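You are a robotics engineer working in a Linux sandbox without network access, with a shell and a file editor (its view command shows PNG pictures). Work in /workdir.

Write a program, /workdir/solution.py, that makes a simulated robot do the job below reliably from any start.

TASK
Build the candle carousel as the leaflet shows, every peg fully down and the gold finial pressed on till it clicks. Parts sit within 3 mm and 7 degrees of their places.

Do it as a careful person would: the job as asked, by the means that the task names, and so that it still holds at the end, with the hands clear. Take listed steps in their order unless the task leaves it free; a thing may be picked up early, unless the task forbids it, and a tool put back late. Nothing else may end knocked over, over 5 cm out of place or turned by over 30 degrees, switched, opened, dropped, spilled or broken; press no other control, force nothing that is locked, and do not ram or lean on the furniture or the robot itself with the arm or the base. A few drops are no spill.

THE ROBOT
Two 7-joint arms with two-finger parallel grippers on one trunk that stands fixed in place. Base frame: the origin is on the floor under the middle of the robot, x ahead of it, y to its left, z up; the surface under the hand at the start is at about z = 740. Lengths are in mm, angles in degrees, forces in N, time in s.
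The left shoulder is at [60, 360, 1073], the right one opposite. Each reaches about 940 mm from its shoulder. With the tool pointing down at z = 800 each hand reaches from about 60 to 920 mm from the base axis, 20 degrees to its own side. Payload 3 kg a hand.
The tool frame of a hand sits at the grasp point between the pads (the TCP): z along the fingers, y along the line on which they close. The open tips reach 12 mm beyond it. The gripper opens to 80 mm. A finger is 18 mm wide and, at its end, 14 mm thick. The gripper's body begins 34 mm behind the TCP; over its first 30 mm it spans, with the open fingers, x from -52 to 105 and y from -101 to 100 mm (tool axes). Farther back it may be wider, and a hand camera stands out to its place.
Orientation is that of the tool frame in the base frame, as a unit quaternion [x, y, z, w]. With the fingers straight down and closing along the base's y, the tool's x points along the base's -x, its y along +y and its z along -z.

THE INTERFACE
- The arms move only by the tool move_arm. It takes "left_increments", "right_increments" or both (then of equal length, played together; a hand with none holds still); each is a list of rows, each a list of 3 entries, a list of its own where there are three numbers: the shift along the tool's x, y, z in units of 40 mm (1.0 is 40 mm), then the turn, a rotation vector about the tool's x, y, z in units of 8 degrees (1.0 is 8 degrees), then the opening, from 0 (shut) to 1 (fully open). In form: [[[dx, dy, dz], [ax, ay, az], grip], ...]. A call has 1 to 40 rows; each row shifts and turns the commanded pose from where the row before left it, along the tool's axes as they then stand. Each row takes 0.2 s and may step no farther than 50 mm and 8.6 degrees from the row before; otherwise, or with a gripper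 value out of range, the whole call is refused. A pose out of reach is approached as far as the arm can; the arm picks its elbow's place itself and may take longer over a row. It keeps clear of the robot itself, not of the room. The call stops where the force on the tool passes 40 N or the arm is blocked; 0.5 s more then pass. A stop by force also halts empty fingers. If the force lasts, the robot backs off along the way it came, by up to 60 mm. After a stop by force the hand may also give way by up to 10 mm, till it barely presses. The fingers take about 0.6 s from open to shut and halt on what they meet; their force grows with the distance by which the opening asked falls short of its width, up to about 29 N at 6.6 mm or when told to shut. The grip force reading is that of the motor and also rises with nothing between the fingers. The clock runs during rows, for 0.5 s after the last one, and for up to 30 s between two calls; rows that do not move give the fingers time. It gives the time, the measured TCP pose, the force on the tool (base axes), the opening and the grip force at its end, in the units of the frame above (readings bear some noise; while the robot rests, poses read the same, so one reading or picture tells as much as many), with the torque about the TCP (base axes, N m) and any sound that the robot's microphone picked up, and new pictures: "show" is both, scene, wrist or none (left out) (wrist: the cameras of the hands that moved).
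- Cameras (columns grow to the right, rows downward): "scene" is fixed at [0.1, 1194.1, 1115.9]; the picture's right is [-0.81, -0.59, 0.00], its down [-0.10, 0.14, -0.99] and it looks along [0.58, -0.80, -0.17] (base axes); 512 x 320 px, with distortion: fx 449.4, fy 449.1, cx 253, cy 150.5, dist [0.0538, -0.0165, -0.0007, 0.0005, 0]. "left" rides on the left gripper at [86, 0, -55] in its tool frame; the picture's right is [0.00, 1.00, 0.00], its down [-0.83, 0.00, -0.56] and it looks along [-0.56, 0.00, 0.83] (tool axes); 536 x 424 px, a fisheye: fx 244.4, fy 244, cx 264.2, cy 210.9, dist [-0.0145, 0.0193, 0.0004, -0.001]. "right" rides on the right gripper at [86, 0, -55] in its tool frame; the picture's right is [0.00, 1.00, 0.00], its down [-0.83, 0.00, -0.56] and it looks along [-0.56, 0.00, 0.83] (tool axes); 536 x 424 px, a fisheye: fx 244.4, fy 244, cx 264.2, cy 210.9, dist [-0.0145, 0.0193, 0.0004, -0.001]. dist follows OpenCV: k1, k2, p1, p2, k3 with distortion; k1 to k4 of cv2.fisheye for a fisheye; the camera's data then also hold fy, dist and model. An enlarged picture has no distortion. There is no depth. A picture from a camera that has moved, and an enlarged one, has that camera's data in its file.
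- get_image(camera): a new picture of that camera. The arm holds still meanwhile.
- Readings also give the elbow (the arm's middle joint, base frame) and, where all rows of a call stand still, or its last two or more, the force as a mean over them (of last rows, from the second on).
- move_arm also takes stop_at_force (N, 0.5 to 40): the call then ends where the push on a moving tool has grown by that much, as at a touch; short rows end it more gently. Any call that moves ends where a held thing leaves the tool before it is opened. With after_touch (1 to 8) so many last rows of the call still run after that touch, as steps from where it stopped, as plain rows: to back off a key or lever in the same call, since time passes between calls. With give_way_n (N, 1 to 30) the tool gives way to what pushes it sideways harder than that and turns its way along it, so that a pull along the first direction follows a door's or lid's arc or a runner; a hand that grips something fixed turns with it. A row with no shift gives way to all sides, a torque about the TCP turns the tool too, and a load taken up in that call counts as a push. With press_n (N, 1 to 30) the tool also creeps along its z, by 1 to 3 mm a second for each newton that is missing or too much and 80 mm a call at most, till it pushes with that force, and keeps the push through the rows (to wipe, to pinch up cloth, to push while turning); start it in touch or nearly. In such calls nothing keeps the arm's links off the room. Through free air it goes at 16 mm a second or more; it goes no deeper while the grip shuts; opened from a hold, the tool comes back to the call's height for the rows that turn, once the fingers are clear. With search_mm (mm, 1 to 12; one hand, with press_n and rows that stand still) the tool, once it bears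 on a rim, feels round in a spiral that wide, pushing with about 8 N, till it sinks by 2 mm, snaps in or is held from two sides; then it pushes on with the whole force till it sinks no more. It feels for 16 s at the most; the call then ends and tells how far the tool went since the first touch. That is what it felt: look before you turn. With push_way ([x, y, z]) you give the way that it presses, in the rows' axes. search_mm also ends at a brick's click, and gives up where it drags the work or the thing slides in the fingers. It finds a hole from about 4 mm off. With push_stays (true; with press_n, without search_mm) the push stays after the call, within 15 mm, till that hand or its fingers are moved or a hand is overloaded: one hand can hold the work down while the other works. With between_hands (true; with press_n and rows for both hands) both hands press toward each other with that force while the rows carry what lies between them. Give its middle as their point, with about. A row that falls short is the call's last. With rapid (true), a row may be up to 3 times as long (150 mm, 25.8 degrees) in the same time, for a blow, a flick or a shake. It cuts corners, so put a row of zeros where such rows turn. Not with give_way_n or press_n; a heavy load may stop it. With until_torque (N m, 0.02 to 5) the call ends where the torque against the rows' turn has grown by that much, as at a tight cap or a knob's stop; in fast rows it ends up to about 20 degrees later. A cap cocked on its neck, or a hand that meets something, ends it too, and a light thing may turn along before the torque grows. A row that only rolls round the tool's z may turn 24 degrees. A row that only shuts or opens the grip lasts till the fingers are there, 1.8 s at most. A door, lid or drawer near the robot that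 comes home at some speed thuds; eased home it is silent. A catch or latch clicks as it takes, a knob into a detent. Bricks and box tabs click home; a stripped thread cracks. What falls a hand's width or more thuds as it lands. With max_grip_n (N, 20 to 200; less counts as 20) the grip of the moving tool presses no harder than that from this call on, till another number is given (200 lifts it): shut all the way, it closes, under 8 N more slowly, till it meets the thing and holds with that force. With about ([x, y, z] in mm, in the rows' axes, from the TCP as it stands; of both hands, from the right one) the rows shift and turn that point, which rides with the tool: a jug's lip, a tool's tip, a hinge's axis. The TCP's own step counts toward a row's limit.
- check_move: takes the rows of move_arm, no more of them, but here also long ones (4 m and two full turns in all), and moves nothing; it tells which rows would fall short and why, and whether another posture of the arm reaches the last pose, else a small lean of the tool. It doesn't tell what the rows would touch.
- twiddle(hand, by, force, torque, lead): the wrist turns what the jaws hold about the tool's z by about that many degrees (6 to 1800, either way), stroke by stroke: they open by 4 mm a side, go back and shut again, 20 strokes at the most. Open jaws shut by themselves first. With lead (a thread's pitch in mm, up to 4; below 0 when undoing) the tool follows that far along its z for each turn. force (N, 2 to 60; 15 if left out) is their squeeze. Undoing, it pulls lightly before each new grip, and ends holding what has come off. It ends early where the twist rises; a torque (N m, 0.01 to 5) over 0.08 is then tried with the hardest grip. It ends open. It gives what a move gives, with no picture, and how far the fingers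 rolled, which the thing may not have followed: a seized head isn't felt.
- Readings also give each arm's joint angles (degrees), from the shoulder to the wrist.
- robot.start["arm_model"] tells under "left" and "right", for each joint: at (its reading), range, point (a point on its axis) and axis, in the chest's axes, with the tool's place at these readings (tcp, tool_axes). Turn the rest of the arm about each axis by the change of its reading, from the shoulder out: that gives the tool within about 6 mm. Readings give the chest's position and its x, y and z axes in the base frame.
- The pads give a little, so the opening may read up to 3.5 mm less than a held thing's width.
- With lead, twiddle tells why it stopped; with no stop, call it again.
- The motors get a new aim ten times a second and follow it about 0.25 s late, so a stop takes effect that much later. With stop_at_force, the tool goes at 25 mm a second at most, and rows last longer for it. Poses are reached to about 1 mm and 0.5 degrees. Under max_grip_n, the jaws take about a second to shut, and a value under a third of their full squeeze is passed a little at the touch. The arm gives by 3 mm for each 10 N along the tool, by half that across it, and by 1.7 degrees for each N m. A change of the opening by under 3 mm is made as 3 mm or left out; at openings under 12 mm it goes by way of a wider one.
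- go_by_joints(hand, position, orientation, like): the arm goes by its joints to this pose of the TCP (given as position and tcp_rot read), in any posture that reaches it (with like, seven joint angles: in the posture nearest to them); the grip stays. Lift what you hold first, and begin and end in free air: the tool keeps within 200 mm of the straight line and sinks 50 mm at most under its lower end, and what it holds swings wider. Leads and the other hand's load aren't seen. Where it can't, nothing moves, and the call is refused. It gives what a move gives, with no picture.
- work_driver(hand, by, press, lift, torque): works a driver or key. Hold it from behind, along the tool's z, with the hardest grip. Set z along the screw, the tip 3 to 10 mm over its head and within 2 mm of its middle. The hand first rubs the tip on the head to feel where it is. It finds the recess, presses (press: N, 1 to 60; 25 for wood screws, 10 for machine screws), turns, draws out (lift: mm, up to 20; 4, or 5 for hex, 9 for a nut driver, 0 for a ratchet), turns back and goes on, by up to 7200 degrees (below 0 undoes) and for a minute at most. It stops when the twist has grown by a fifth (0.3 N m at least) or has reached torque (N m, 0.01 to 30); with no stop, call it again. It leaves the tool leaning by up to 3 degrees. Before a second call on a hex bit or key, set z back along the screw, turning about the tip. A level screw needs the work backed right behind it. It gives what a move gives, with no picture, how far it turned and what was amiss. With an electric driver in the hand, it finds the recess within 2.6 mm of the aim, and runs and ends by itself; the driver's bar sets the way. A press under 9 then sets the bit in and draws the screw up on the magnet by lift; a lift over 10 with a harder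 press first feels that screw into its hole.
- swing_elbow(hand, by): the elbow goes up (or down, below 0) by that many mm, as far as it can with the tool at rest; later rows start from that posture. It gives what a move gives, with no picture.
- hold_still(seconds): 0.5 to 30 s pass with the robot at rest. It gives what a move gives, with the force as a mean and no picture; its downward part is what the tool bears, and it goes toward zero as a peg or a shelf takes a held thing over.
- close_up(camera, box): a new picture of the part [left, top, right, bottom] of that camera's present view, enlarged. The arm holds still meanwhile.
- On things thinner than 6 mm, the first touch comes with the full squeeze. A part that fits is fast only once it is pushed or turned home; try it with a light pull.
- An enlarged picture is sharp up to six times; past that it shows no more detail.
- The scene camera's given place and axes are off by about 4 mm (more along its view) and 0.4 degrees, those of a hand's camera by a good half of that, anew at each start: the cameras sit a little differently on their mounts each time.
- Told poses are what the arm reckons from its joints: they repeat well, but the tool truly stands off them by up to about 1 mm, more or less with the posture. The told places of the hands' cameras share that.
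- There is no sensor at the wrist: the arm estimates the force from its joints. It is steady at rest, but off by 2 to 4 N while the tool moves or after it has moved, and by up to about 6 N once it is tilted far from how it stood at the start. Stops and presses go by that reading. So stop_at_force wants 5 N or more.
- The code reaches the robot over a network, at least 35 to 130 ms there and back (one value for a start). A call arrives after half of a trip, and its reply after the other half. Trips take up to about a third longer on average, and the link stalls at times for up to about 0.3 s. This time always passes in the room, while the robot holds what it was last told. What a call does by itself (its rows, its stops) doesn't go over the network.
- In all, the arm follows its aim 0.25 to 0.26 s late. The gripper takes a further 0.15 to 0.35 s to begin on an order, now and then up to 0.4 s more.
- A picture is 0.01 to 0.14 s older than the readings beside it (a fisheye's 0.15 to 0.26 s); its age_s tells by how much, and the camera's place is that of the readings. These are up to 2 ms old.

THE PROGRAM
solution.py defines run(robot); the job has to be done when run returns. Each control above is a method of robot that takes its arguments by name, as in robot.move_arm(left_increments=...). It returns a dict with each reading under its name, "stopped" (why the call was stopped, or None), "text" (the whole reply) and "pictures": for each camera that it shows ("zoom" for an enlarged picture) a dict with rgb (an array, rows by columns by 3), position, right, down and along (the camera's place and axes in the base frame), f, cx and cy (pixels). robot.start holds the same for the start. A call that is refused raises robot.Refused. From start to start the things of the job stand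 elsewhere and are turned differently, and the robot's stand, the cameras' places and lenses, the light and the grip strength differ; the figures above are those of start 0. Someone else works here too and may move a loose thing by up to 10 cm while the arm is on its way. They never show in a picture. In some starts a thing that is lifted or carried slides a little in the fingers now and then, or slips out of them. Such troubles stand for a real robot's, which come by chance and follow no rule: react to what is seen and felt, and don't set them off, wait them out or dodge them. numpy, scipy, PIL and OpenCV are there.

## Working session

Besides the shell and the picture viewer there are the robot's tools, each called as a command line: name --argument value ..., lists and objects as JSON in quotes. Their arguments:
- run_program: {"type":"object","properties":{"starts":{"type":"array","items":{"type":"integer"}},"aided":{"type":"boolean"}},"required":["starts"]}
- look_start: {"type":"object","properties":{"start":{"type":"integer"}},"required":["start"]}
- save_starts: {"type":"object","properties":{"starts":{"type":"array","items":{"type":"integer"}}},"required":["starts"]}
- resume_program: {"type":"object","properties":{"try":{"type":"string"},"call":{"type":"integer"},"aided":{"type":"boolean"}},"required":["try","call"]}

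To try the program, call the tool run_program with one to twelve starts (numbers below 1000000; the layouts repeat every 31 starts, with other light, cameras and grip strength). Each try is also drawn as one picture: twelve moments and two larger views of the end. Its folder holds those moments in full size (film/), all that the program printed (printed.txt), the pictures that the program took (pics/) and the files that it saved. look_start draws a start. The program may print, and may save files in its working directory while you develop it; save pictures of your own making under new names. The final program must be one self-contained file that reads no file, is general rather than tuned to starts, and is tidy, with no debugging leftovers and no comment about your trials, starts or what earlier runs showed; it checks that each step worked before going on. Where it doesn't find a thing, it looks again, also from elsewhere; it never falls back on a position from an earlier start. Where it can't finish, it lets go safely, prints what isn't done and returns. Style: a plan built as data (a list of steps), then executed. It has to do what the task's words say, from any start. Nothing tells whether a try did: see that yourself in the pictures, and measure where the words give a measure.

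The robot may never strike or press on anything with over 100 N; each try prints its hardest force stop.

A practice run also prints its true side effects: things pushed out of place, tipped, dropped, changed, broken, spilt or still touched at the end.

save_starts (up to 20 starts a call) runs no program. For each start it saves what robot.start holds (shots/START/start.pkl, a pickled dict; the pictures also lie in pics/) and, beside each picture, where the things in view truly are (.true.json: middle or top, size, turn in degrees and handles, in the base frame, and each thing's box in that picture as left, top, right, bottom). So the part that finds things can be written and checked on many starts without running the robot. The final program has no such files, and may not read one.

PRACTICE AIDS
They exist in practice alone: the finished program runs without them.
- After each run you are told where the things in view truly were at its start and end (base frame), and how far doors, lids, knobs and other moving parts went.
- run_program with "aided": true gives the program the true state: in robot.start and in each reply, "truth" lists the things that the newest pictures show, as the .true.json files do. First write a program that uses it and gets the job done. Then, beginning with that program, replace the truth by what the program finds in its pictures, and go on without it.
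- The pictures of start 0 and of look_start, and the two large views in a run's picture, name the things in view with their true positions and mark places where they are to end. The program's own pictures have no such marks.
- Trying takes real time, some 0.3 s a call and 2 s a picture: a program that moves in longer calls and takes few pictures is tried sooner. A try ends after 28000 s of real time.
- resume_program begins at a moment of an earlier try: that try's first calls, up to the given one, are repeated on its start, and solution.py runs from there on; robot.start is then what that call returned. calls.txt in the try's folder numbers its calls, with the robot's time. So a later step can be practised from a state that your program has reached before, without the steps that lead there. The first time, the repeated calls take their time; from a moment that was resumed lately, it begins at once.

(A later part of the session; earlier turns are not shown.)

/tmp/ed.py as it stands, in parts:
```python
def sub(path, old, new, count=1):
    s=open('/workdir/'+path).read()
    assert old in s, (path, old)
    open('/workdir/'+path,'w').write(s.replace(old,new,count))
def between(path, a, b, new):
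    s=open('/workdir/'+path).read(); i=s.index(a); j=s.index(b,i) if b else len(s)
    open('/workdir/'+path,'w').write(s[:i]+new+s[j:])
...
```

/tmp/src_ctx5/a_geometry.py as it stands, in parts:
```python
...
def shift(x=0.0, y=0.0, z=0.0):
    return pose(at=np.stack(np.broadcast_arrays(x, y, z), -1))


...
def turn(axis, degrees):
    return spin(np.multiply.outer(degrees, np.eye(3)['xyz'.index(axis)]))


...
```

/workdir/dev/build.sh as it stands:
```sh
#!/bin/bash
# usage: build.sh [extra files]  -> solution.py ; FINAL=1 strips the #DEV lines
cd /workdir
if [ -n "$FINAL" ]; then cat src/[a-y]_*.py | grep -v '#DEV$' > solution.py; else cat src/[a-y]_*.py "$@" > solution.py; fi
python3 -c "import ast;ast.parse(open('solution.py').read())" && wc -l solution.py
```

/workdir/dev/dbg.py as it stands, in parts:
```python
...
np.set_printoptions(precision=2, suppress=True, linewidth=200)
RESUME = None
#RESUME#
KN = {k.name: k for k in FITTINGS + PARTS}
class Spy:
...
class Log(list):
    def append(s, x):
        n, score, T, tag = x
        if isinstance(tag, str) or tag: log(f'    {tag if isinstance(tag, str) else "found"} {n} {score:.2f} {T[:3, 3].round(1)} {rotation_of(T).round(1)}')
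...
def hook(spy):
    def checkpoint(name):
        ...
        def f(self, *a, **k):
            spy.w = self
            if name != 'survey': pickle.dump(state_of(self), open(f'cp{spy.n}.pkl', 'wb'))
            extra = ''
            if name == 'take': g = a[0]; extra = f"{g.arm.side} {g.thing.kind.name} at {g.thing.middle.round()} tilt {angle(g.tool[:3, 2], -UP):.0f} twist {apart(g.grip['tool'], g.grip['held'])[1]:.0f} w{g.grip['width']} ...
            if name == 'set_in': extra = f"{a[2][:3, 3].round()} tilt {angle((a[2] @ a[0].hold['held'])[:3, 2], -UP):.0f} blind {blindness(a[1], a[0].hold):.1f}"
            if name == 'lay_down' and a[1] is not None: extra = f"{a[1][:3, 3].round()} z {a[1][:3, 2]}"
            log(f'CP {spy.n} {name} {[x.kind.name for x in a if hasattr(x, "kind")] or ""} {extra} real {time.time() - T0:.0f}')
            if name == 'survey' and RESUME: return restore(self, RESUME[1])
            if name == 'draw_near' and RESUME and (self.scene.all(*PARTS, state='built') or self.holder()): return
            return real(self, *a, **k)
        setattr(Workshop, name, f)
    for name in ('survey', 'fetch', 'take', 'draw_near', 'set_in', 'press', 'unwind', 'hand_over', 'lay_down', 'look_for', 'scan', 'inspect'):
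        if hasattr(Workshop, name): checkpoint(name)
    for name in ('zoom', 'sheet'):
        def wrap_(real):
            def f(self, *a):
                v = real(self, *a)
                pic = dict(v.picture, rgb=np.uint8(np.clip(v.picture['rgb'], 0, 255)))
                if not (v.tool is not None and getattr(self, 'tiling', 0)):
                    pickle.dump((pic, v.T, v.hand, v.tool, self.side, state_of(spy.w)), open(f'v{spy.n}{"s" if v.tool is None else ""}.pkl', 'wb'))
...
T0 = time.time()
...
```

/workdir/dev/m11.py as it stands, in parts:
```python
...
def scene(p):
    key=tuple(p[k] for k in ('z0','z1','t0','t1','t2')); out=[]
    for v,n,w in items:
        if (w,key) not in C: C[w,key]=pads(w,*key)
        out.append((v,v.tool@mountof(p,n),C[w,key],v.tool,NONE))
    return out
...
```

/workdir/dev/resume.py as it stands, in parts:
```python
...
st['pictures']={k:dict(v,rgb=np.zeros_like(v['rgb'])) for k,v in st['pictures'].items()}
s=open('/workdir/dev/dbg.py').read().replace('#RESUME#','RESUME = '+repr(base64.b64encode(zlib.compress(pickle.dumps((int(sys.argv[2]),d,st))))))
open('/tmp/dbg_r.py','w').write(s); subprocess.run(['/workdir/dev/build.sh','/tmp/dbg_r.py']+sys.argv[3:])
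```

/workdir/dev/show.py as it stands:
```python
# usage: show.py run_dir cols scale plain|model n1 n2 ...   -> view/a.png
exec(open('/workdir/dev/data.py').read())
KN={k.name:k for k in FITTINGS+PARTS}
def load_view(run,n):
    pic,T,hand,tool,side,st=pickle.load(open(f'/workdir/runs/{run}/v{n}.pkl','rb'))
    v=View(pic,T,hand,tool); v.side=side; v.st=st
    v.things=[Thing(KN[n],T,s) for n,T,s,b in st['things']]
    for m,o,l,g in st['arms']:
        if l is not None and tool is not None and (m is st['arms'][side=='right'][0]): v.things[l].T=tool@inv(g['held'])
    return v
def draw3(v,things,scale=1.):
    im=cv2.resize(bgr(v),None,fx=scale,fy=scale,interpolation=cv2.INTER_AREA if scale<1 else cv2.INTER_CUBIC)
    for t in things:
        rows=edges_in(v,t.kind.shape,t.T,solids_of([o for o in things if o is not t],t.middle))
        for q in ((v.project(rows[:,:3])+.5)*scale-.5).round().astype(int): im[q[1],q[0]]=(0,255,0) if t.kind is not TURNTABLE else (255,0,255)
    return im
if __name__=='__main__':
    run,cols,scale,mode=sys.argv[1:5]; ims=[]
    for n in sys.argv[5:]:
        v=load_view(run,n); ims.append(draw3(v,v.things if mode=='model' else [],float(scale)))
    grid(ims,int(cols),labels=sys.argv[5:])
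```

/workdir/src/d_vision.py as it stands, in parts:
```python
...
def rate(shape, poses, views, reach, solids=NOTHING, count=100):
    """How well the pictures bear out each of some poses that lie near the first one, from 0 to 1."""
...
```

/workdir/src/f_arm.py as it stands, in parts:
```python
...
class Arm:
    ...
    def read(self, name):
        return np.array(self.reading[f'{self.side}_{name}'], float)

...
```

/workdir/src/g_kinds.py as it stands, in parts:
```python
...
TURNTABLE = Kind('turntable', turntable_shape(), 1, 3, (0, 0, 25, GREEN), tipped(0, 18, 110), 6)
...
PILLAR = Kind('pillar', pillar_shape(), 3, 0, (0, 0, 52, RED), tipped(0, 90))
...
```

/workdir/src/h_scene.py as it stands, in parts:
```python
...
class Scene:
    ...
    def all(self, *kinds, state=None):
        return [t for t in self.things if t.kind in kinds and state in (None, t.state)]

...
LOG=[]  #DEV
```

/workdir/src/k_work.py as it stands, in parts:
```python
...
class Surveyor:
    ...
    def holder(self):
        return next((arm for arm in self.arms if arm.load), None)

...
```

```bash
cd /workdir; python3 dev/show.py 020_start3 3 0.8 model 132 134 174; grep -n -B12 -A12 '#174 ' runs/020_start3/log.txt | cut -c1-220
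```

```text
219-1     grip w18.4 snowman 0.36 [ 4.1 -2.3 -0.1] [-3.  -1.9 -2.1]
220-1     base turntable 0.48 [ 0.5 -0.   0.1] [-0.   0.1  0.8]
221-2   #168 t225.6 l n3 [652.3 117.9 822.1] F[ 2.5 -0.8 -0.8] w18.4    
222-2   #169 t227.0 l n4 [652.2 117.9 822.1] F[ 2.6 -0.7 -0.7] w18.4    
223-2   #170 t229.0 l n10 [652.5 118.1 817. ] F[ 1.7 -0.6  0. ] w18.4  {'stop_at_force': 8} stopped in row 7 (left hand): the force on the tool changed  
224-3      t: 229.0 | left_position: [652.5, 118.1, 817.0] | left_tcp_rot: [0.859, 0.445, -0.209, 0.139] | left_ft_force: [1.7, -0.6, 0.0] | left_torque: [0.11, 0.04, -0.27] | left_width: 18.4 | left_grip_force: 34.9 | l
225-2   #171 t230.3 l n7 [652.6 118.2 817. ] F[ 1.9 -0.6 -0.6] w18.4  {'stop_at_force': 8} stopped in row 4 (left hand): the force on the tool changed  
226-3      t: 230.3 | left_position: [652.6, 118.2, 817.0] | left_tcp_rot: [0.859, 0.446, -0.209, 0.139] | left_ft_force: [1.9, -0.6, -0.6] | left_torque: [0.08, 0.05, -0.28] | left_width: 18.4 | left_grip_force: 35.0 | 
227-1     down 0 0  snowman 7.65 [-0.2  0.5  7.6] [0. 0. 0.]
228-2   #172 t231.7 l n4 [653.4 118.1 821.1] F[ 0.9  0.3 -1.3] w18.4    
229-2   #173 t234.0 l n9 [653.6 118.1 808. ] F[ 2.2 -0.4 -1.1] w18.4  {'stop_at_force': 8}  
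230-1     down 1.4 0  snowman -1.35 [ 0.8  0.4 -1.4] [0. 0. 0.]
231:2   #174 picture
232-1     grip w18.4 snowman 0.45 [0.4 0.1 0. ] [ 0.1 -0.4  0.2]
233-2   #175 t235.8 l n5 [655.1 117.4 808.2] F[ 1.8 -1.4 -1. ] w18.4    
234-2   #176 t236.7 l n1 [655.2 117.5 808.1] F[ 2.3 -0.7 -0.6] w28.1    
235-2   #177 t238.3 l n5 [654.9 117.2 843.5] F[ 0.8  0.  -0.9] w28.1    
236-2   #178 picture
237-1     seated snowman 0.58 [-0.1  0.4  0.2] [-1.   0.9 -0. ]
238-1 CP 178 fetch ['snowman']  real 488
239-2   #180 t246.0 l n32 [883.2 303.  834. ] F[-3.7  0.8  1. ] w39.2 q[ 29  70 -34  61 -18  42  90]   
240-2   #181 picture
241-2   #182 t247.4 l n4 [851.2 323.7 833.9] F[-1.1  0.9  1.3] w39.2    
242-2   #183 picture
243-1     review snowman 0.60 [862.7 345.6 748.8] [ 1.7 -0.9  7.6]
```

View /workdir/view/a.png

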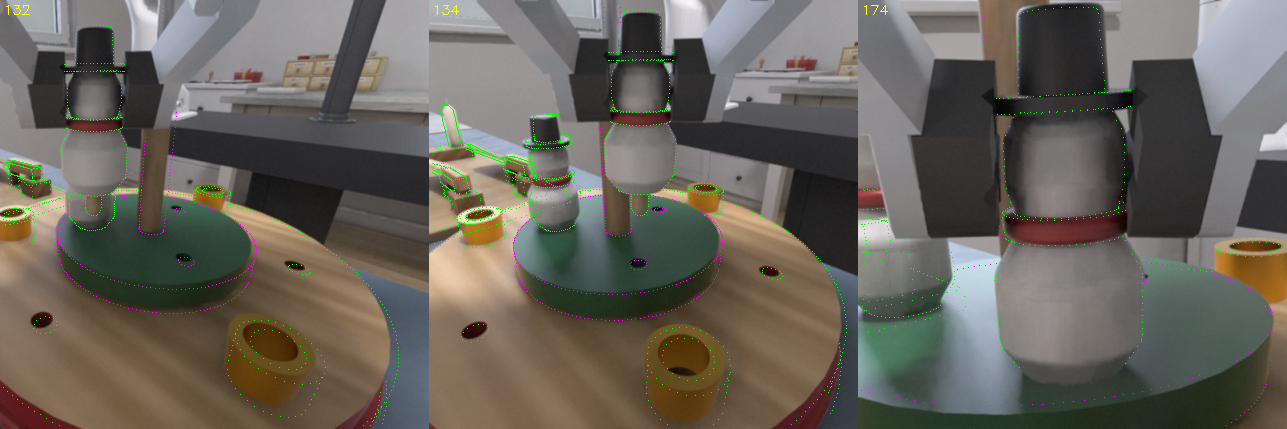

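```bash
cd /workdir; cat dev/ed.py; cat > /tmp/e.py <<'EOF'
exec(open('/workdir/dev/ed.py').read())
between(H,"            turns = np.arange(-180, 180, 5)\n","            if abs(best) <= 5:",
"""            half = 180 if len(group) > 1 and len(views) > 1 else 180 // base.kind.fold
            turns = np.arange(-half, half, 5)
            scores = [rate(shape, P[None], views, 1.2, solids, 1500)[0] for P in T @ turn('z', turns)]
            best = turns[np.argmax(scores * (1 - np.abs(turns) / 1500))]
            LOG.append((base.kind.name, best, shift(*100 * np.array([max(scores), scores[half // 5], np.median(scores)])), 'sweep'))  #DEV
""")
EOF
python3 /tmp/e.py; sed -n '/def locate_base/,/return T$/p' src/h_scene.py
```

```text
def sub(path, old, new, count=1):
    s=open('/workdir/'+path).read()
    assert old in s, (path, old)
    open('/workdir/'+path,'w').write(s.replace(old,new,count))
def between(path, a, b, new):
    s=open('/workdir/'+path).read(); i=s.index(a); j=s.index(b,i) if b else len(s)
    open('/workdir/'+path,'w').write(s[:i]+new+s[j:])
A,B,C,D,E,F,G,H,I,J,K,L=['src/'+n+'.py' for n in 'a_geometry b_shapes c_parts d_vision e_hand f_arm g_kinds h_scene i_grips j_plan k_work l_build'.split()]
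    def locate_base(self, base, views):
        """Corrects the pose of a base, with the help of what is built on it; gives it as it leans, or None if it is gone."""
        group, spins = [t for t in self.but() if t.rests_on(base)], base.kind in PARTS
        firm, lean = [t for t in group if t.kind is not VANE], 1.5 if spins else 0.2
        for again in (spins, False):
            shape, solids = joined(firm, base.T), solids_of(self.but(*firm), base.middle)
            score, T = locate(shape, base.T, views, solids, (2, 2, 0.7, lean, lean, 3), (5, 5, 0.7, lean, lean, 8))
            if not again:
                break
            shape, solids = joined(group, base.T), solids_of(self.but(*group), base.middle)
            half = 180 if len(group) > 1 and len(views) > 1 else 180 // base.kind.fold
            turns = np.arange(-half, half, 5)
            scores = [rate(shape, P[None], views, 1.2, solids, 1500)[0] for P in T @ turn('z', turns)]
            best = turns[np.argmax(scores * (1 - np.abs(turns) / 1500))]
            LOG.append((base.kind.name, best, shift(*100 * np.array([max(scores), scores[half // 5], np.median(scores)])), 'sweep'))  #DEV
            if abs(best) <= 5:
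                break
            self.move(base, base.T @ turn('z', wrap(heading(T) - heading(base.T)) + best))
        LOG.append((base.kind.name, score, pose(at=(T - base.T)[:3, 3]) @ pose((T @ inv(base.T))[:3, :3]), 'base'))  #DEV
        if score < 0.2:
            return None
        if spins:
            self.move(base.root, pose(at=(T - base.T)[:3, 3] * (1, 1, 0)) @ base.root.T)
        self.move(base, pose(at=T[:3, 3]) @ turn('z', heading(T)))
        return T
```

```bash
cd /workdir; cat > /tmp/e.py <<'EOF'
exec(open('/workdir/dev/ed.py').read())
p='dev/dbg.py'
sub(p,"            return real(self, *a, **k)\n","""            if name == 'true_up' and RESUME and a[0] is TURNTABLE and (self.scene.all(PILLAR, state='built') or self.holder()): return
            if self.troubles >= ABORT or time.time() - T0 > LONGEST_RUN or max([t.layings for t in self.scene.things] + [0]) > 3: raise RuntimeError('dev abort')
            return real(self, *a, **k)
""")
sub(p,"'scan', 'inspect')","'scan', 'inspect', 'shove', 'true_up', 'put_away')")
sub(p,"RESUME = None\n","RESUME = None\nABORT, LONGEST_RUN = 5, 3000\n")
EOF
python3 /tmp/e.py; dev/build.sh dev/dbg.py
```

```text
2247 solution.py
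```

run_program --starts '[3,16,25]'

```text
start 3: the program ran to its end; ended at 857 s after 544 calls; force stops 1, the hardest at 42 N; side effects: cc vane0 is still touched; picture: runs/022_start3/film.png
truly, at the start (base frame, mm): carousel plinth middle [764.0, 139.0, 756.0], turned -85.0 degrees; carousel turntable middle [821.0, 549.0, 818.0], turned -113.0 degrees; carousel snowman middle [589.0, 441.0, 770.0], turned 3.0 degrees; carousel snowman middle [585.0, 572.0, 770.0], turned -47.0 degrees; carousel snowman middle [863.0, 344.0, 778.0], turned -64.0 degrees; carousel pillar middle [630.0, 540.0, 801.0], turned -90.0 degrees; carousel pillar middle [685.0, 540.0, 801.0], turned -90.0 degrees; carousel pillar middle [740.0, 540.0, 801.0], turned -90.0 degrees; carousel canopy middle [767.0, 398.0, 760.0], turned -90.0 degrees; vane hub middle [828.0, -250.0, 764.0], turned 20.0 degrees; carousel vane middle [620.0, -99.0, 763.0], turned -90.0 degrees; carousel vane middle [670.0, -99.0, 763.0], turned -90.0 degrees; carousel vane middle [720.0, -99.0, 763.0], turned -90.0 degrees; carousel vane middle [770.0, -99.0, 763.0], turned -90.0 degrees; carousel vane middle [820.0, -99.0, 763.0], turned -90.0 degrees; carousel vane middle [870.0, -99.0, 763.0], turned -90.0 degrees
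truly, at the end (base frame, mm): carousel plinth middle [640.0, 83.0, 756.0], turned -85.0 degrees; carousel turntable middle [640.0, 83.0, 818.0], turned 155.0 degrees; carousel snowman middle [610.0, 80.0, 793.0], turned -58.0 degrees; carousel snowman middle [652.0, 110.0, 793.0], turned -85.0 degrees; carousel snowman middle [657.0, 58.0, 793.0], turned 128.0 degrees; carousel pillar middle [708.0, 88.0, 800.0], turned -148.0 degrees; carousel pillar middle [601.0, 139.0, 800.0], turned -106.0 degrees; carousel pillar middle [611.0, 21.0, 800.0], turned -128.0 degrees; carousel canopy middle [657.0, 84.0, 844.0], turned -85.0 degrees; vane hub middle [639.0, 83.0, 886.0], turned 96.0 degrees; carousel vane middle [619.0, -100.0, 808.0], turned -90.0 degrees; carousel vane middle [646.0, 14.0, 890.0], turned -84.0 degrees; carousel vane middle [584.0, 43.0, 889.0], turned -144.0 degrees; carousel vane middle [701.0, 54.0, 893.0], turned -24.0 degrees; carousel vane middle [577.0, 111.0, 892.0], turned 156.0 degrees; carousel vane middle [870.0, -100.0, 762.0], turned -90.0 degrees
there is no room to lay down a vane.
there is no room to lay down a vane.
there is no room to lay down a vane.
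there is no room to lay down a vane.
there is no room to lay down a vane.
y", line 2070, in attempt
    action(self, *arguments)
    ~~~~~~^^^^^^^^^^^^^^^^^^
  File "solution.py", line 2063, in advance
    return self.lay_down(arm, planner.laying(arm))
           ~~~~~~~~~~~~~^^^^^^^^^^^^^^^^^^^^^^^^^^
  File "solution.py", line 2211, in f
    if self.troubles >= ABORT or time.time() - T0 > LONGEST_RUN or max([t.layings for t in self.scene.things] + [0]) > 3: raise RuntimeError('dev abort')
                                                                                                                          ^^^^^^^^^^^^^^^^^^^^^^^^^^^^^^^
RuntimeError: dev abort

built 17 real 1414

start 16: the program ran to its end; ended at 942 s after 607 calls; force stops 0; side effects: none; picture: runs/022_start16/film.png
truly, at the start (base frame, mm): carousel plinth middle [606.0, 160.0, 756.0], turned 7.0 degrees; carousel turntable middle [706.0, 546.0, 818.0], turned 87.0 degrees; carousel snowman middle [562.0, 587.0, 770.0], turned 66.0 degrees; carousel snowman middle [527.0, 321.0, 778.0], turned -167.0 degrees; carousel snowman middle [725.0, 436.0, 778.0], turned 151.0 degrees; carousel pillar middle [479.0, 532.0, 801.0], turned -89.0 degrees; carousel pillar middle [534.0, 533.0, 801.0], turned -89.0 degrees; carousel pillar middle [589.0, 533.0, 801.0], turned -89.0 degrees; carousel canopy middle [618.0, 392.0, 760.0], turned -89.0 degrees; vane hub middle [620.0, -209.0, 764.0], turned 131.0 degrees; carousel vane middle [449.0, -50.0, 763.0], turned -95.0 degrees; carousel vane middle [499.0, -54.0, 763.0], turned -95.0 degrees; carousel vane middle [548.0, -58.0, 763.0], turned -95.0 degrees; carousel vane middle [598.0, -62.0, 763.0], turned -95.0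 degrees; carousel vane middle [648.0, -66.0, 763.0], turned -95.0 degrees; carousel vane middle [698.0, -70.0, 763.0], turned -95.0 degrees
truly, at the end (base frame, mm): carousel plinth middle [583.0, 138.0, 756.0], turned 8.0 degrees; carousel turntable middle [583.0, 138.0, 818.0], turned 8.0 degrees; carousel snowman middle [587.0, 108.0, 793.0], turned -89.0 degrees; carousel snowman middle [607.0, 157.0, 793.0], turned 161.0 degrees; carousel snowman middle [555.0, 149.0, 793.0], turned -142.0 degrees; carousel pillar middle [646.0, 113.0, 800.0], turned -133.0 degrees; carousel pillar middle [573.0, 205.0, 800.0], turned -112.0 degrees; carousel pillar middle [529.0, 96.0, 800.0], turned -147.0 degrees; carousel canopy middle [599.0, 131.0, 844.0], turned -112.0 degrees; vane hub middle [583.0, 137.0, 886.0], turned 128.0 degrees; carousel vane middle [557.0, 74.0, 889.0], turned -113.0 degrees; carousel vane middle [650.0, 146.0, 893.0], turned 8.0 degrees; carousel vane middle [515.0, 128.0, 892.0], turned -173.0 degrees; carousel vane middle [609.0, 200.0, 896.0], turned 67.0 degrees; carousel vane middle [624.0, 83.0, 890.0], turned -52.0 degrees; carousel vane middle [698.0, -71.0, 762.0], turned -95.0 degrees
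the vane does not go fully down.
the vane does not go fully down.
there is no way to take a vane.
there is no way to take a vane.
there is no way to take a vane.
~~~^^^^^^^^^^^^^^^^^^^^^^^^
  File "solution.py", line 2070, in attempt
    action(self, *arguments)
    ~~~~~~^^^^^^^^^^^^^^^^^^
  File "solution.py", line 2055, in advance
    return self.fetch(step)
           ~~~~~~~~~~^^^^^^
  File "solution.py", line 2211, in f
    if self.troubles >= ABORT or time.time() - T0 > LONGEST_RUN or max([t.layings for t in self.scene.things] + [0]) > 3: raise RuntimeError('dev abort')
                                                                                                                          ^^^^^^^^^^^^^^^^^^^^^^^^^^^^^^^
RuntimeError: dev abort

built 18 real 1599

start 25: the program ran to its end; ended at 705 s after 437 calls; force stops 0; side effects: none; picture: runs/022_start25/film.png
truly, at the start (base frame, mm): carousel plinth middle [652.0, 85.0, 756.0], turned -136.0 degrees; carousel turntable middle [854.0, 429.0, 810.0], turned 126.0 degrees; carousel snowman middle [549.0, 385.0, 778.0], turned -28.0 degrees; carousel snowman middle [601.0, 358.0, 778.0], turned -155.0 degrees; carousel snowman middle [640.0, 439.0, 778.0], turned 0.0 degrees; carousel pillar middle [561.0, 484.0, 801.0], turned -89.0 degrees; carousel pillar middle [616.0, 485.0, 801.0], turned -89.0 degrees; carousel pillar middle [671.0, 486.0, 801.0], turned -89.0 degrees; carousel canopy middle [700.0, 344.0, 760.0], turned -89.0 degrees; vane hub middle [788.0, -293.0, 764.0], turned -48.0 degrees; carousel vane middle [542.0, -179.0, 763.0], turned -92.0 degrees; carousel vane middle [592.0, -181.0, 763.0], turned -92.0 degrees; carousel vane middle [642.0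, -182.0, 763.0], turned -92.0 degrees; carousel vane middle [692.0, -183.0, 763.0], turned -92.0 degrees; carousel vane middle [742.0, -185.0, 763.0], turned -92.0 degrees; carousel vane middle [792.0, -186.0, 763.0], turned -92.0 degrees
truly, at the end (base frame, mm): carousel plinth middle [638.0, 71.0, 756.0], turned -135.0 degrees; carousel turntable middle [638.0, 71.0, 818.0], turned -16.0 degrees; carousel snowman middle [667.0, 79.0, 793.0], turned -166.0 degrees; carousel snowman middle [618.0, 93.0, 793.0], turned -20.0 degrees; carousel snowman middle [630.0, 43.0, 793.0], turned -11.0 degrees; carousel pillar middle [687.0, 24.0, 800.0], turned -128.0 degrees; carousel pillar middle [573.0, 54.0, 800.0], turned -99.0 degrees; carousel pillar middle [656.0, 137.0, 800.0], turned -135.0 degrees; carousel canopy middle [651.0, 59.0, 844.0], turned -135.0 degrees; vane hub middle [639.0, 71.0, 886.0], turned 165.0 degrees; carousel vane middle [656.0, 5.0, 889.0], turned -76.0 degrees; carousel vane middle [592.0, -181.0, 763.0], turned -92.0 degrees; carousel vane middle [642.0, -182.0, 763.0], turned -92.0 degrees; carousel vane middle [692.0, -183.0, 763.0], turned -92.0 degrees; carousel vane middle [741.0, -185.0, 763.0], turned -92.0 degrees; carousel vane middle [791.0, -186.0, 763.0], turned -92.0 degrees
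there is no room for the hand over the plinth.
there is no room for the hand over the plinth.
there is no room for the hand over the plinth.
there is no room for the hand over the plinth.
the vane does not go fully down.
~~~^^^^^^^^^^^^^^^^^^^^^^^^
  File "solution.py", line 2070, in attempt
    action(self, *arguments)
    ~~~~~~^^^^^^^^^^^^^^^^^^
  File "solution.py", line 2055, in advance
    return self.fetch(step)
           ~~~~~~~~~~^^^^^^
  File "solution.py", line 2211, in f
    if self.troubles >= ABORT or time.time() - T0 > LONGEST_RUN or max([t.layings for t in self.scene.things] + [0]) > 3: raise RuntimeError('dev abort')
                                                                                                                          ^^^^^^^^^^^^^^^^^^^^^^^^^^^^^^^
RuntimeError: dev abort

built 13 real 1103
```

```bash
cd /workdir; grep '^1' runs/022_start3/log.txt | grep -v found | cut -c3-170
```

```text
CP 0 survey   real 0
    calibrate pads 0.77 [ 2.7 -2.6 -3.1] [-0.  0. -0.]
    calibrate pads 0.83 [-0.5  0.8 -3. ] [-0.1  0.   0.1]
    correct right tray 0.47 [ 746.7 -159.3  739.9] [0.2 0.1 0.2]
    correct left tray 0.48 [745.6 450.2 739.7] [ 0.  -0.1  0.3]
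    correct plinth 0.59 [764.7 139.4 740.8] [0.4 0.1 5.4]
CP 46 draw_near   real 126
CP 46 shove ['plinth', 'plinth']  real 126
    base plinth 0.54 [-1.5 -0.4 -0.5] [-0.2 -0.1 -0. ]
    base plinth 0.48 [ 0.6 -0.9 -0.2] [ 0.1 -0.  -0.5]
CP 59 fetch ['turntable']  real 158
    review turntable 0.78 [821.2 548.1 747. ] [-0.2  0.1 97.4]
CP 64 take  left turntable at [821. 548. 775.] tilt 15 twist 0 w6 firm True [  0.13  -0.5  123.93] real 169
    grip w5.4 turntable 0.73 [0.1 0.1 0. ] [ 0. -0.  0.]
CP 71 set_in ['turntable'] [639.  83. 748.] tilt 15 blind 4.1 real 182
    grip w5.4 turntable 0.66 [-0.  -0.   0.1] [-0.  0.  0.]
    base plinth 0.52 [-0.5 -0.8 -0.6] [-0.1  0.1  0.3]
    down 0 0  turntable -0.89 [ 0.8  0.1 -0. ] [0. 0. 0.]
    seated turntable 0.59 [ 0.2 -0.  -0.9] [-0.1  0.2  0.1]
CP 81 fetch ['snowman']  real 213
    review snowman 0.68 [863.6 342.6 747.8] [-0.5 -0.5 -8.1]
CP 86 take  left snowman at [863. 343. 780.] tilt 31 twist 0 w19 firm True [-7.    0.   43.73] real 226
    grip w18.4 snowman 0.57 [-0.3  0.1  0. ] [0.1 0.2 0.4]
CP 93 set_in ['snowman'] [656.  58. 763.] tilt 30 blind 0.0 real 239
    grip w18.4 snowman 0.42 [-0.6 -0.1 -0. ] [-0.1  0.7  0. ]
    sweep turntable 0.00 [68.4 68.4 61.7] [0. 0. 0.]
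    base turntable 0.64 [0.3 2.3 0.2] [0.2 0.1 0. ]
    down 0 0  snowman -0.10 [ 0.3 -0.1 -0. ] [0. 0. 0.]
    seated snowman 0.58 [ 0.2 -0.2  0.3] [ 1.2  0.8 -0. ]
CP 103 fetch ['snowman']  real 272
    review snowman 0.65 [584.4 569.9 740.1] [-1.2  0.4 -0.8]
CP 108 take  left snowman at [585. 571. 773.] tilt 31 twist 0 w19 firm True [-4.    0.   43.73] real 286
    grip w18.4 snowman 0.60 [ 0.9  1.  -0.2] [ 1.1 -0.9  1.7]
CP 116 set_in ['snowman'] [651. 112. 763.] tilt 29 blind 0.0 real 302
    grip w18.4 snowman 0.49 [-0.5  0.1 -0. ] [0.3 2.4 0.4]
    sweep turntable 0.00 [49.9 49.9 30. ] [0. 0. 0.]
    base turntable 0.39 [-0.1 -3.2 -0.3] [-0.2  0.3  0.6]
    down 0 0  snowman -0.07 [-0.8  0.9 -0. ] [0. 0. 0.]
    seated snowman 0.61 [-1.1  0.1  0.4] [-1.3  0.7 -0. ]
CP 126 fetch ['snowman']  real 334
    review snowman 0.71 [588.5 440.6 739.6] [-0.8 -0.  -4.3]
CP 131 take  left snowman at [588. 441. 772.] tilt 44 twist 0 w19 firm True [ 1.41  0.   43.41] real 345
    grip w18.4 snowman 0.45 [0.3 0.1 0.1] [ 0.2 -0.4  0.3]
CP 138 set_in ['snowman'] [609.  78. 763.] tilt 45 blind 6.4 real 359
    grip w18.4 snowman 0.49 [-0.1 -0.2  1.3] [-0.4 -0.   2.5]
    sweep turntable 0.00 [59.7 59.7 25.5] [0. 0. 0.]
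    base turntable 0.53 [ 1.8  1.7 -0.1] [-0.2 -0.1  1.7]
    down 0 0  snowman 1.38 [ 0.2 -0.4 -0. ] [0. 0. 0.]
    seated snowman 0.53 [ 0.2 -1.1  1.7] [-0.4  0.1 -0. ]
CP 148 true_up   real 387
    base plinth 0.48 [ 0.1 -0.  -0.5] [ 0.1 -0.2 -0. ]
    sweep turntable 0.00 [64.8 64.8 16.4] [0. 0. 0.]
    base turntable 0.48 [ 0.  -0.3 -0.4] [-0.  -0.2  1.3]
    heading turntable -3.55 [0. 0. 0.] [0. 0. 0.]
CP 153 shove ['turntable', 'turntable']  real 398
    sweep turntable 0.00 [23.9 23.9  7.4] [0. 0. 0.]
    base turntable 0.24 [-0.2 -0.6 -0.5] [-0.3 -0.1 -0.2]
    sweep turntable 0.00 [25.3 25.3  5.5] [0. 0. 0.]
    base turntable 0.25 [-0.4  0.3 -0.1] [-0.3 -0.1  0.1]
CP 168 fetch ['pillar']  real 428
    review pillar 0.83 [740.  538.9 748.4] [ -0.3  -0.1 -10.4]
CP 175 take  left pillar at [740. 539. 800.] tilt 15 twist 0 w17 firm True [ 0.52  0.   86.93] real 444
    grip w16.2 pillar 0.70 [-1.4  0.5 -0.4] [ 0.3  0.7 -0.1]
CP 183 set_in ['pillar'] [611.  21. 747.] tilt 14 blind 0.4 real 455
    grip w16.2 pillar 0.62 [ 0.1 -0.2 -0. ] [-0.1 -0.1  0.1]
    base plinth 0.44 [-0.6  0.3  0.3] [-0.1 -0.1  0.1]
    down 0 0  pillar -0.50 [-0.3 -0.3 -0. ] [0. 0. 0.]
    seated pillar 0.76 [-0.   0.3  1.3] [-0.3 -0.  -0. ]
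CP 194 fetch ['pillar']  real 481
    review pillar 0.83 [628.8 538.8 749.1] [-0.4  0.2  4.3]
CP 199 take  left pillar at [629. 539. 801.] tilt 15 twist 0 w17 firm True [-0.52  0.   86.93] real 492
    grip w16.2 pillar 0.69 [-0.1  1.1 -0.1] [ 0.8  0.  -0.1]
CP 206 set_in ['pillar'] [707.  89. 747.] tilt 15 blind 0.0 real 501
    grip w16.2 pillar 0.58 [-0.1 -0.2  0. ] [-0.1  0.  -0. ]
    base plinth 0.41 [-0.8 -0.1  0.7] [-0.   0.2 -0.2]
    down 0 0  pillar -0.12 [ 0.7  0.3 -0. ] [0. 0. 0.]
    seated pillar 0.74 [0.4 0.1 0.2] [-0.1  0.6  0. ]
CP 216 fetch ['pillar']  real 524
    review pillar 0.84 [683.6 538.5 748.3] [-0.2  0.1 11.2]
CP 221 take  left pillar at [684. 539. 800.] tilt 15 twist 0 w17 firm True [-0.52  0.   86.93] real 532
    grip w16.2 pillar 0.67 [-0.4 -0.4  0.3] [-0.2  0.2  0. ]
CP 228 set_in ['pillar'] [599. 138. 748.] tilt 15 blind 0.0 real 542
    grip w16.2 pillar 0.65 [ 0.1 -0.  -0. ] [ 0.  -0.1 -0.1]
    base plinth 0.49 [ 0.2 -0.4  0.2] [0.1 0.1 0.1]
    down 0 0  pillar -1.12 [ 0.6  0.3 -0. ] [0. 0. 0.]
    seated pillar 0.70 [ 0.3 -0.1 -0.6] [-0.4  0.3 -0. ]
CP 238 fetch ['candle']  real 563
    review candle 0.68 [ 680.3 -220.8  747.5] [-0.4 -0.  -8.4]
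CP 245 take  right candle at [ 680. -220.  775.] tilt 15 twist 0 w13 firm True [-0.52  0.   44.93] real 583
    grip w12.2 candle 0.55 [0.8 0.5 0.1] [ 0.7 -1.  -0.1]
CP 252 set_in ['candle'] [681.  22. 760.] tilt 14 blind 0.0 real 593
    grip w12.2 candle 0.47 [-0.1 -0.2 -0.1] [-0.3  0.1 -0. ]
    base plinth 0.39 [ 1.1  0.2 -0.2] [-0.   0.  -0.3]
    down 0 0  candle -0.67 [ 0.3  0.6 -0. ] [0. 0. 0.]
    seated candle 0.59 [ 0.5 -0.2  0.6] [1.6 1.3 0. ]
CP 262 fetch ['candle']  real 613
    review candle 0.69 [ 730.1 -220.7  747.5] [ -0.3   0.  -10.9]
CP 267 take  right candle at [ 730. -220.  775.] tilt 0 twist 0 w13 firm True [-0.  0. 52.] real 624
    grip w11.9 candle 0.59 [ 0.2 -0.3  0.2] [-0.3 -0.2  0. ]
CP 275 set_in ['candle'] [671. 149. 760.] tilt 0 blind 0.0 real 635
    grip w11.5 candle 0.56 [-0.1  0.  -0. ] [ 0.1  0.  -0. ]
    base plinth 0.41 [1.2 0.2 0.7] [ 0.  -0.1  0.3]
    down 0 0  candle -1.09 [ 0.5  0.4 -0. ] [0. 0. 0.]
    seated candle 0.65 [-0.4  0.1  0.4] [ 0.4 -1.   0. ]
CP 285 fetch ['candle']  real 659
    review candle 0.75 [ 630.3 -220.5  747.8] [-0.1 -0.  -1.9]
CP 290 take  right candle at [ 630. -220.  775.] tilt 0 twist 0 w13 firm True [-0.  0. 45.] real 672
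    grip w11.9 candle 0.65 [ 0.4 -0.3  0.2] [-0.3 -0.5  0. ]
CP 298 set_in ['candle'] [567.  76. 761.] tilt 1 blind 0.0 real 684
    grip w11.9 candle 0.54 [-0.1 -0.  -0. ] [0.  0.1 0. ]
    base plinth 0.50 [-0.  -0.1  0.1] [ 0.1 -0.1 -0.1]
    down 0 0  candle -1.14 [ 0.5 -0.3 -0. ] [0. 0. 0.]
    seated candle 0.68 [-0.3 -0.   0.4] [ 0.3 -1.2  0. ]
CP 309 fetch ['canopy']  real 708
    review canopy 0.80 [749.8 398.1 755.9] [-0.  -0.4  0.3]
CP 316 take  left canopy at [750. 398. 760.] tilt 0 twist 0 w25 firm True [44.  0.  8.] real 722
    grip w24.1 canopy 0.73 [-0.2 -0.2 -0.3] [0.  0.1 0.2]
CP 323 set_in ['canopy'] [641.  83. 841.] tilt 0 blind 4.1 real 733
    grip w24.1 canopy 0.69 [-0.  -0.  -0.1] [-0.   0.1 -0. ]
    base plinth 0.27 [-0.6  0.3 -0.7] [ 0.1 -0.1  0.1]
    down 0 0  canopy -0.75 [ 0.7  0.1 -0. ] [0. 0. 0.]
    seated canopy 0.68 [-0.4 -0.2 -0.8] [ 0.  -0.1 -0.3]
CP 333 fetch ['hub']  real 774
    review hub 0.92 [ 829.  -249.2  748.3] [ 0.1 -0.1 19.8]
CP 340 take  right hub at [ 829. -249.  760.] tilt 15 twist 0 w56 firm True [-0.37 -0.37 16.93] real 792
    grip w56.5 hub 0.86 [-0.5 -0.6  0. ] [ 0.1 -0.  -0.1]
CP 347 set_in ['hub'] [640.  83. 870.] tilt 15 blind 0.0 real 809
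    grip w56.5 hub 0.80 [-0.1 -0.2 -0. ] [-0.1  0.  -0.1]
    base plinth 0.47 [-0.7 -0.5  0.1] [-0.1  0.1 -0.3]
    down 0 0  hub -1.31 [ 1.  0. -0.] [0. 0. 0.]
    seated hub 0.84 [ 0.2  0.4 -1.3] [0.1 0.1 0.1]
CP 357 fetch ['finial']  real 848
    review finial 0.67 [ 757.4 -306.1  748.6] [-61.9  32.6  90.2]
CP 362 take  right finial at [ 751. -290.  758.] tilt 32 twist 0 w20 firm True [-7.    0.   26.73] real 860
    grip w19.4 finial 0.55 [-3.3 -0.7 -0.2] [-1.8  2.3 -2.6]
CP 369 set_in ['finial'] [640.  82. 894.] tilt 32 blind 0.0 real 872
    grip w19.4 finial 0.58 [0.7 0.1 0. ] [ 0.1  0.6 -0.9]
    sweep hub 0.00 [78.5 78.5 62.3] [0. 0. 0.]
    base hub 0.74 [ 0.3  0.6 -0.9] [0.1 0.1 0.4]
    down 0 0  finial 9.40 [ 1.2  0.4 -0. ] [0. 0. 0.]
    grip w19.4 finial 0.56 [-0.1  0.  -0. ] [0.  0.2 0.2]
    sweep hub 0.00 [73.6 73.6 61.1] [0. 0. 0.]
    base hub 0.81 [-0.3  0.4  0.3] [ 0.4  0.3 -0.3]
    touch ray [-0.41  0.89 -0.22] finial 0.10 [-1.2 -0.4  0. ] [0. 0. 0.]
    down 0 0  finial 8.54 [-0.4 -0.8 -0. ] [0. 0. 0.]
    grip w19.4 finial 0.55 [-0. -0. -0.] [-0. -0. -0.]
    sweep hub 0.00 [73.3 73.3 61.4] [0. 0. 0.]
    base hub 0.80 [ 0.3  0.3 -0.1] [-0.1 -0.5  0.1]
    touch ray [-0.39  0.9  -0.2 ] finial -0.21 [-0.5  2.7  0. ] [0. 0. 0.]
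    down 0 0  finial 9.36 [-0.6 -0.1 -0. ] [0. 0. 0.]
    grip w19.4 finial 0.56 [-0. -0.  0.] [ 0. -0. -0.]
    sweep hub 0.00 [73.  73.  61.2] [0. 0. 0.]
    base hub 0.79 [ 0.1 -0.4 -0.2] [ 0.2 -0.   0.1]
    touch ray [-0.39  0.9  -0.22] finial 0.34 [ 1.9 -2.8  0. ] [0. 0. 0.]
    down 1.2 0  finial 9.02 [ 0.4 -0.  -0. ] [0. 0. 0.]
    grip w19.4 finial 0.56 [-0. -0. -0.] [ 0.   0.1 -0. ]
    sweep hub 0.00 [74.3 74.3 62.1] [0. 0. 0.]
    base hub 0.82 [-0.1  0.3 -0. ] [ 0.7 -0.1  0. ]
    touch ray [-0.4   0.89 -0.21] finial 0.35 [-0.1 -1.1  0. ] [0. 0. 0.]
    down -1.2 0  finial 1.22 [-0.6 -0.2 -0. ] [0. 0. 0.]
    seated finial 0.71 [ 0.4 -2.9  2.7] [ 1.8  0.8 -3. ]
CP 395 press ['finial', 'finial']  real 943
  #399 t616.1 r n19 [637.8  77.2 948.1] F[ 2.  -1.3  2.5] w0.0 q[ 49  39 -16  82  12  59 -89] {'stop_at_force': 26} stopped in row 18 (right hand): the force on the too
    pressed snap finial -1.33 [0. 0. 0.] [0. 0. 0.]
CP 402 fetch ['vane']  real 969
    review vane 0.79 [670.  -49.8 763.8] [  2.3   1.2 -89.8]
CP 409 take  left vane at [ 670. -103.  766.] tilt 2 twist 0 w9 firm True [23.  0. 13.] real 986
    grip w7.9 vane 0.40 [-0.1 -0.1  0.3] [0.5 0.3 0.5]
CP 416 set_in ['vane'] [642.  65. 893.] tilt 1 blind 0.0 real 996
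    grip w7.9 vane 0.42 [ 0.1 -0.   0.1] [-0.4 -0.3 -0.2]
    sweep hub 0.00 [74.4 74.2 57.1] [0. 0. 0.]
    base hub 0.70 [-0.5 -0.6 -1. ] [-0.2 -0.4  0.2]
    down 0 0  vane -0.72 [ 0.4  0.1 -0. ] [0. 0. 0.]
    grip w7.9 vane 0.29 [-0.1 -0.2  0.2] [-0.5  0.4  0.1]
    seated vane 0.41 [ 0.2 -0.2 -0.4] [0.9 0.7 0.1]
CP 428 fetch ['vane']  real 1038
    review vane 0.77 [771.4 -50.  766.1] [  4.2   1.3 -90.1]
CP 435 take  right vane at [ 771. -103.  767.] tilt 19 twist 0 w9 firm True [18.52  0.   12.93] real 1058
    grip w8.3 vane 0.47 [ 0.1 -0.2 -0.2] [-0.6 -0.7  0.3]
CP 442 set_in ['vane'] [657.  75. 892.] tilt 16 blind 0.3 real 1072
    grip w7.9 vane 0.58 [ 0.1 -0.1 -0. ] [-0.4 -0.2  0. ]
    sweep hub 0.00 [72.4 72.4 40.8] [0. 0. 0.]
    base hub 0.66 [1.2 0.1 0.6] [ 2.1  0.  -0. ]
    down 0 0  vane 0.64 [ 0.1  0.3 -0. ] [0. 0. 0.]
    grip w7.9 vane 0.51 [-0.1  0.1  0.2] [ 0.5  0.4 -0.1]
    seated vane 0.60 [ 2.  -1.6  1.5] [2.1 6.  0.6]
CP 453 press ['vane', 'vane']  real 1119
    pressed  vane 0.35 [0. 0. 0.] [0. 0. 0.]
    seated vane 0.47 [ 2.3 -1.6  2.4] [3.2 5.4 0.5]
CP 460 press ['vane', 'vane']  real 1137
    pressed  vane -0.61 [0. 0. 0.] [0. 0. 0.]
    seated vane 0.41 [ 2.4 -1.7  2.6] [4.3 4.8 0.3]
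CP 466 fetch ['vane']  real 1152
    review vane 0.70 [720.6 -49.5 766. ] [  3.    4.5 -89.8]
    review vane 0.78 [721.3 -50.1 766.4] [  4.3   2.7 -90. ]
CP 476 take  right vane at [ 721. -103.  767.] tilt 19 twist 0 w9 firm True [23.52  0.   12.93] real 1177
    grip w8.3 vane 0.51 [ 0.3 -0.1 -0.4] [-0.5 -1.1  0. ]
CP 483 set_in ['vane'] [625.  72. 893.] tilt 16 blind 0.5 real 1191
    grip w8.3 vane 0.58 [ 0.3  0.  -0.8] [ 0.1 -1.8 -0.1]
    sweep hub 0.00 [73.3 73.3 32.7] [0. 0. 0.]
    base hub 0.65 [-0.  -0.9 -0.1] [1.9 1.4 0.1]
    down 0 0  vane -0.51 [-0.7  0.4 -0. ] [0. 0. 0.]
    grip w8.3 vane 0.59 [1.4 0.1 0.6] [ 0.5  2.3 -0. ]
    seated vane 0.54 [ 0.  -0.3  0.2] [ 1.  -0.3  0. ]
CP 495 fetch ['vane']  real 1252
    review vane 0.69 [620.5 -49.6 766.2] [  1.7   6.2 -89.7]
    review vane 0.68 [820.5 -48.8 766.1] [  2.7   4.9 -89.8]
CP 505 take  right vane at [ 821. -102.  766.] tilt 35 twist 0 w9 firm True [19.    0.   12.73] real 1276
    grip w8.3 vane 0.50 [-0.7 -0.4 -0.1] [-3.3 -1.4 -0.1]
CP 512 set_in ['vane'] [623.  90. 893.] tilt 32 blind 4.0 real 1290
    grip w8.3 vane 0.30 [ 0.  -0.  -0.2] [ 0.2 -0.2  0.2]
    sweep hub 0.00 [49.3 49.3 21.7] [0. 0. 0.]
    base hub 0.47 [1.7 0.  0.7] [ 2.  -2.3  0.6]
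    down 0 0  vane 0.96 [ 0.1  1.1 -0. ] [0. 0. 0.]
    grip w8.3 vane 0.30 [-0.1 -0.   0. ] [0.1 0.1 0. ]
    seated vane 0.59 [-0.  -0.4 -0. ] [ 2.7 -4.6 -0.2]
CP 525 press ['vane', 'vane']  real 1354
    pressed  vane 1.21 [0. 0. 0.] [0. 0. 0.]
    seated vane 0.66 [-1.9 -0.2  0.7] [ 1.4 -4.5 -0.5]
CP 532 fetch ['vane']  real 1378
    review vane 0.72 [620.  -50.4 767.3] [  3.6   6.5 -89.4]
CP 537 take  right vane at [ 620. -103.  765.] tilt 27 twist 0 w10 firm False [25.68  0.   11.88] real 1394
    grip w8.3 vane 0.67 [-0.  -0.2 -0.2] [-1.5 -0.3 -0.2]
CP 544 lay_down   real 1410
    TROUBLE there is no room to lay down a vane 0.00 [0. 0. 0.] [0. 0. 0.]
CP 544 lay_down   real 1411
    TROUBLE there is no room to lay down a vane 0.00 [0. 0. 0.] [0. 0. 0.]
CP 544 lay_down   real 1411
    TROUBLE there is no room to lay down a vane 0.00 [0. 0. 0.] [0. 0. 0.]
CP 544 lay_down   real 1412
    TROUBLE there is no room to lay down a vane 0.00 [0. 0. 0.] [0. 0. 0.]
CP 544 lay_down   real 1413
    TROUBLE there is no room to lay down a vane 0.00 [0. 0. 0.] [0. 0. 0.]
CP 544 lay_down   real 1414
Traceback (most recent call last):
```

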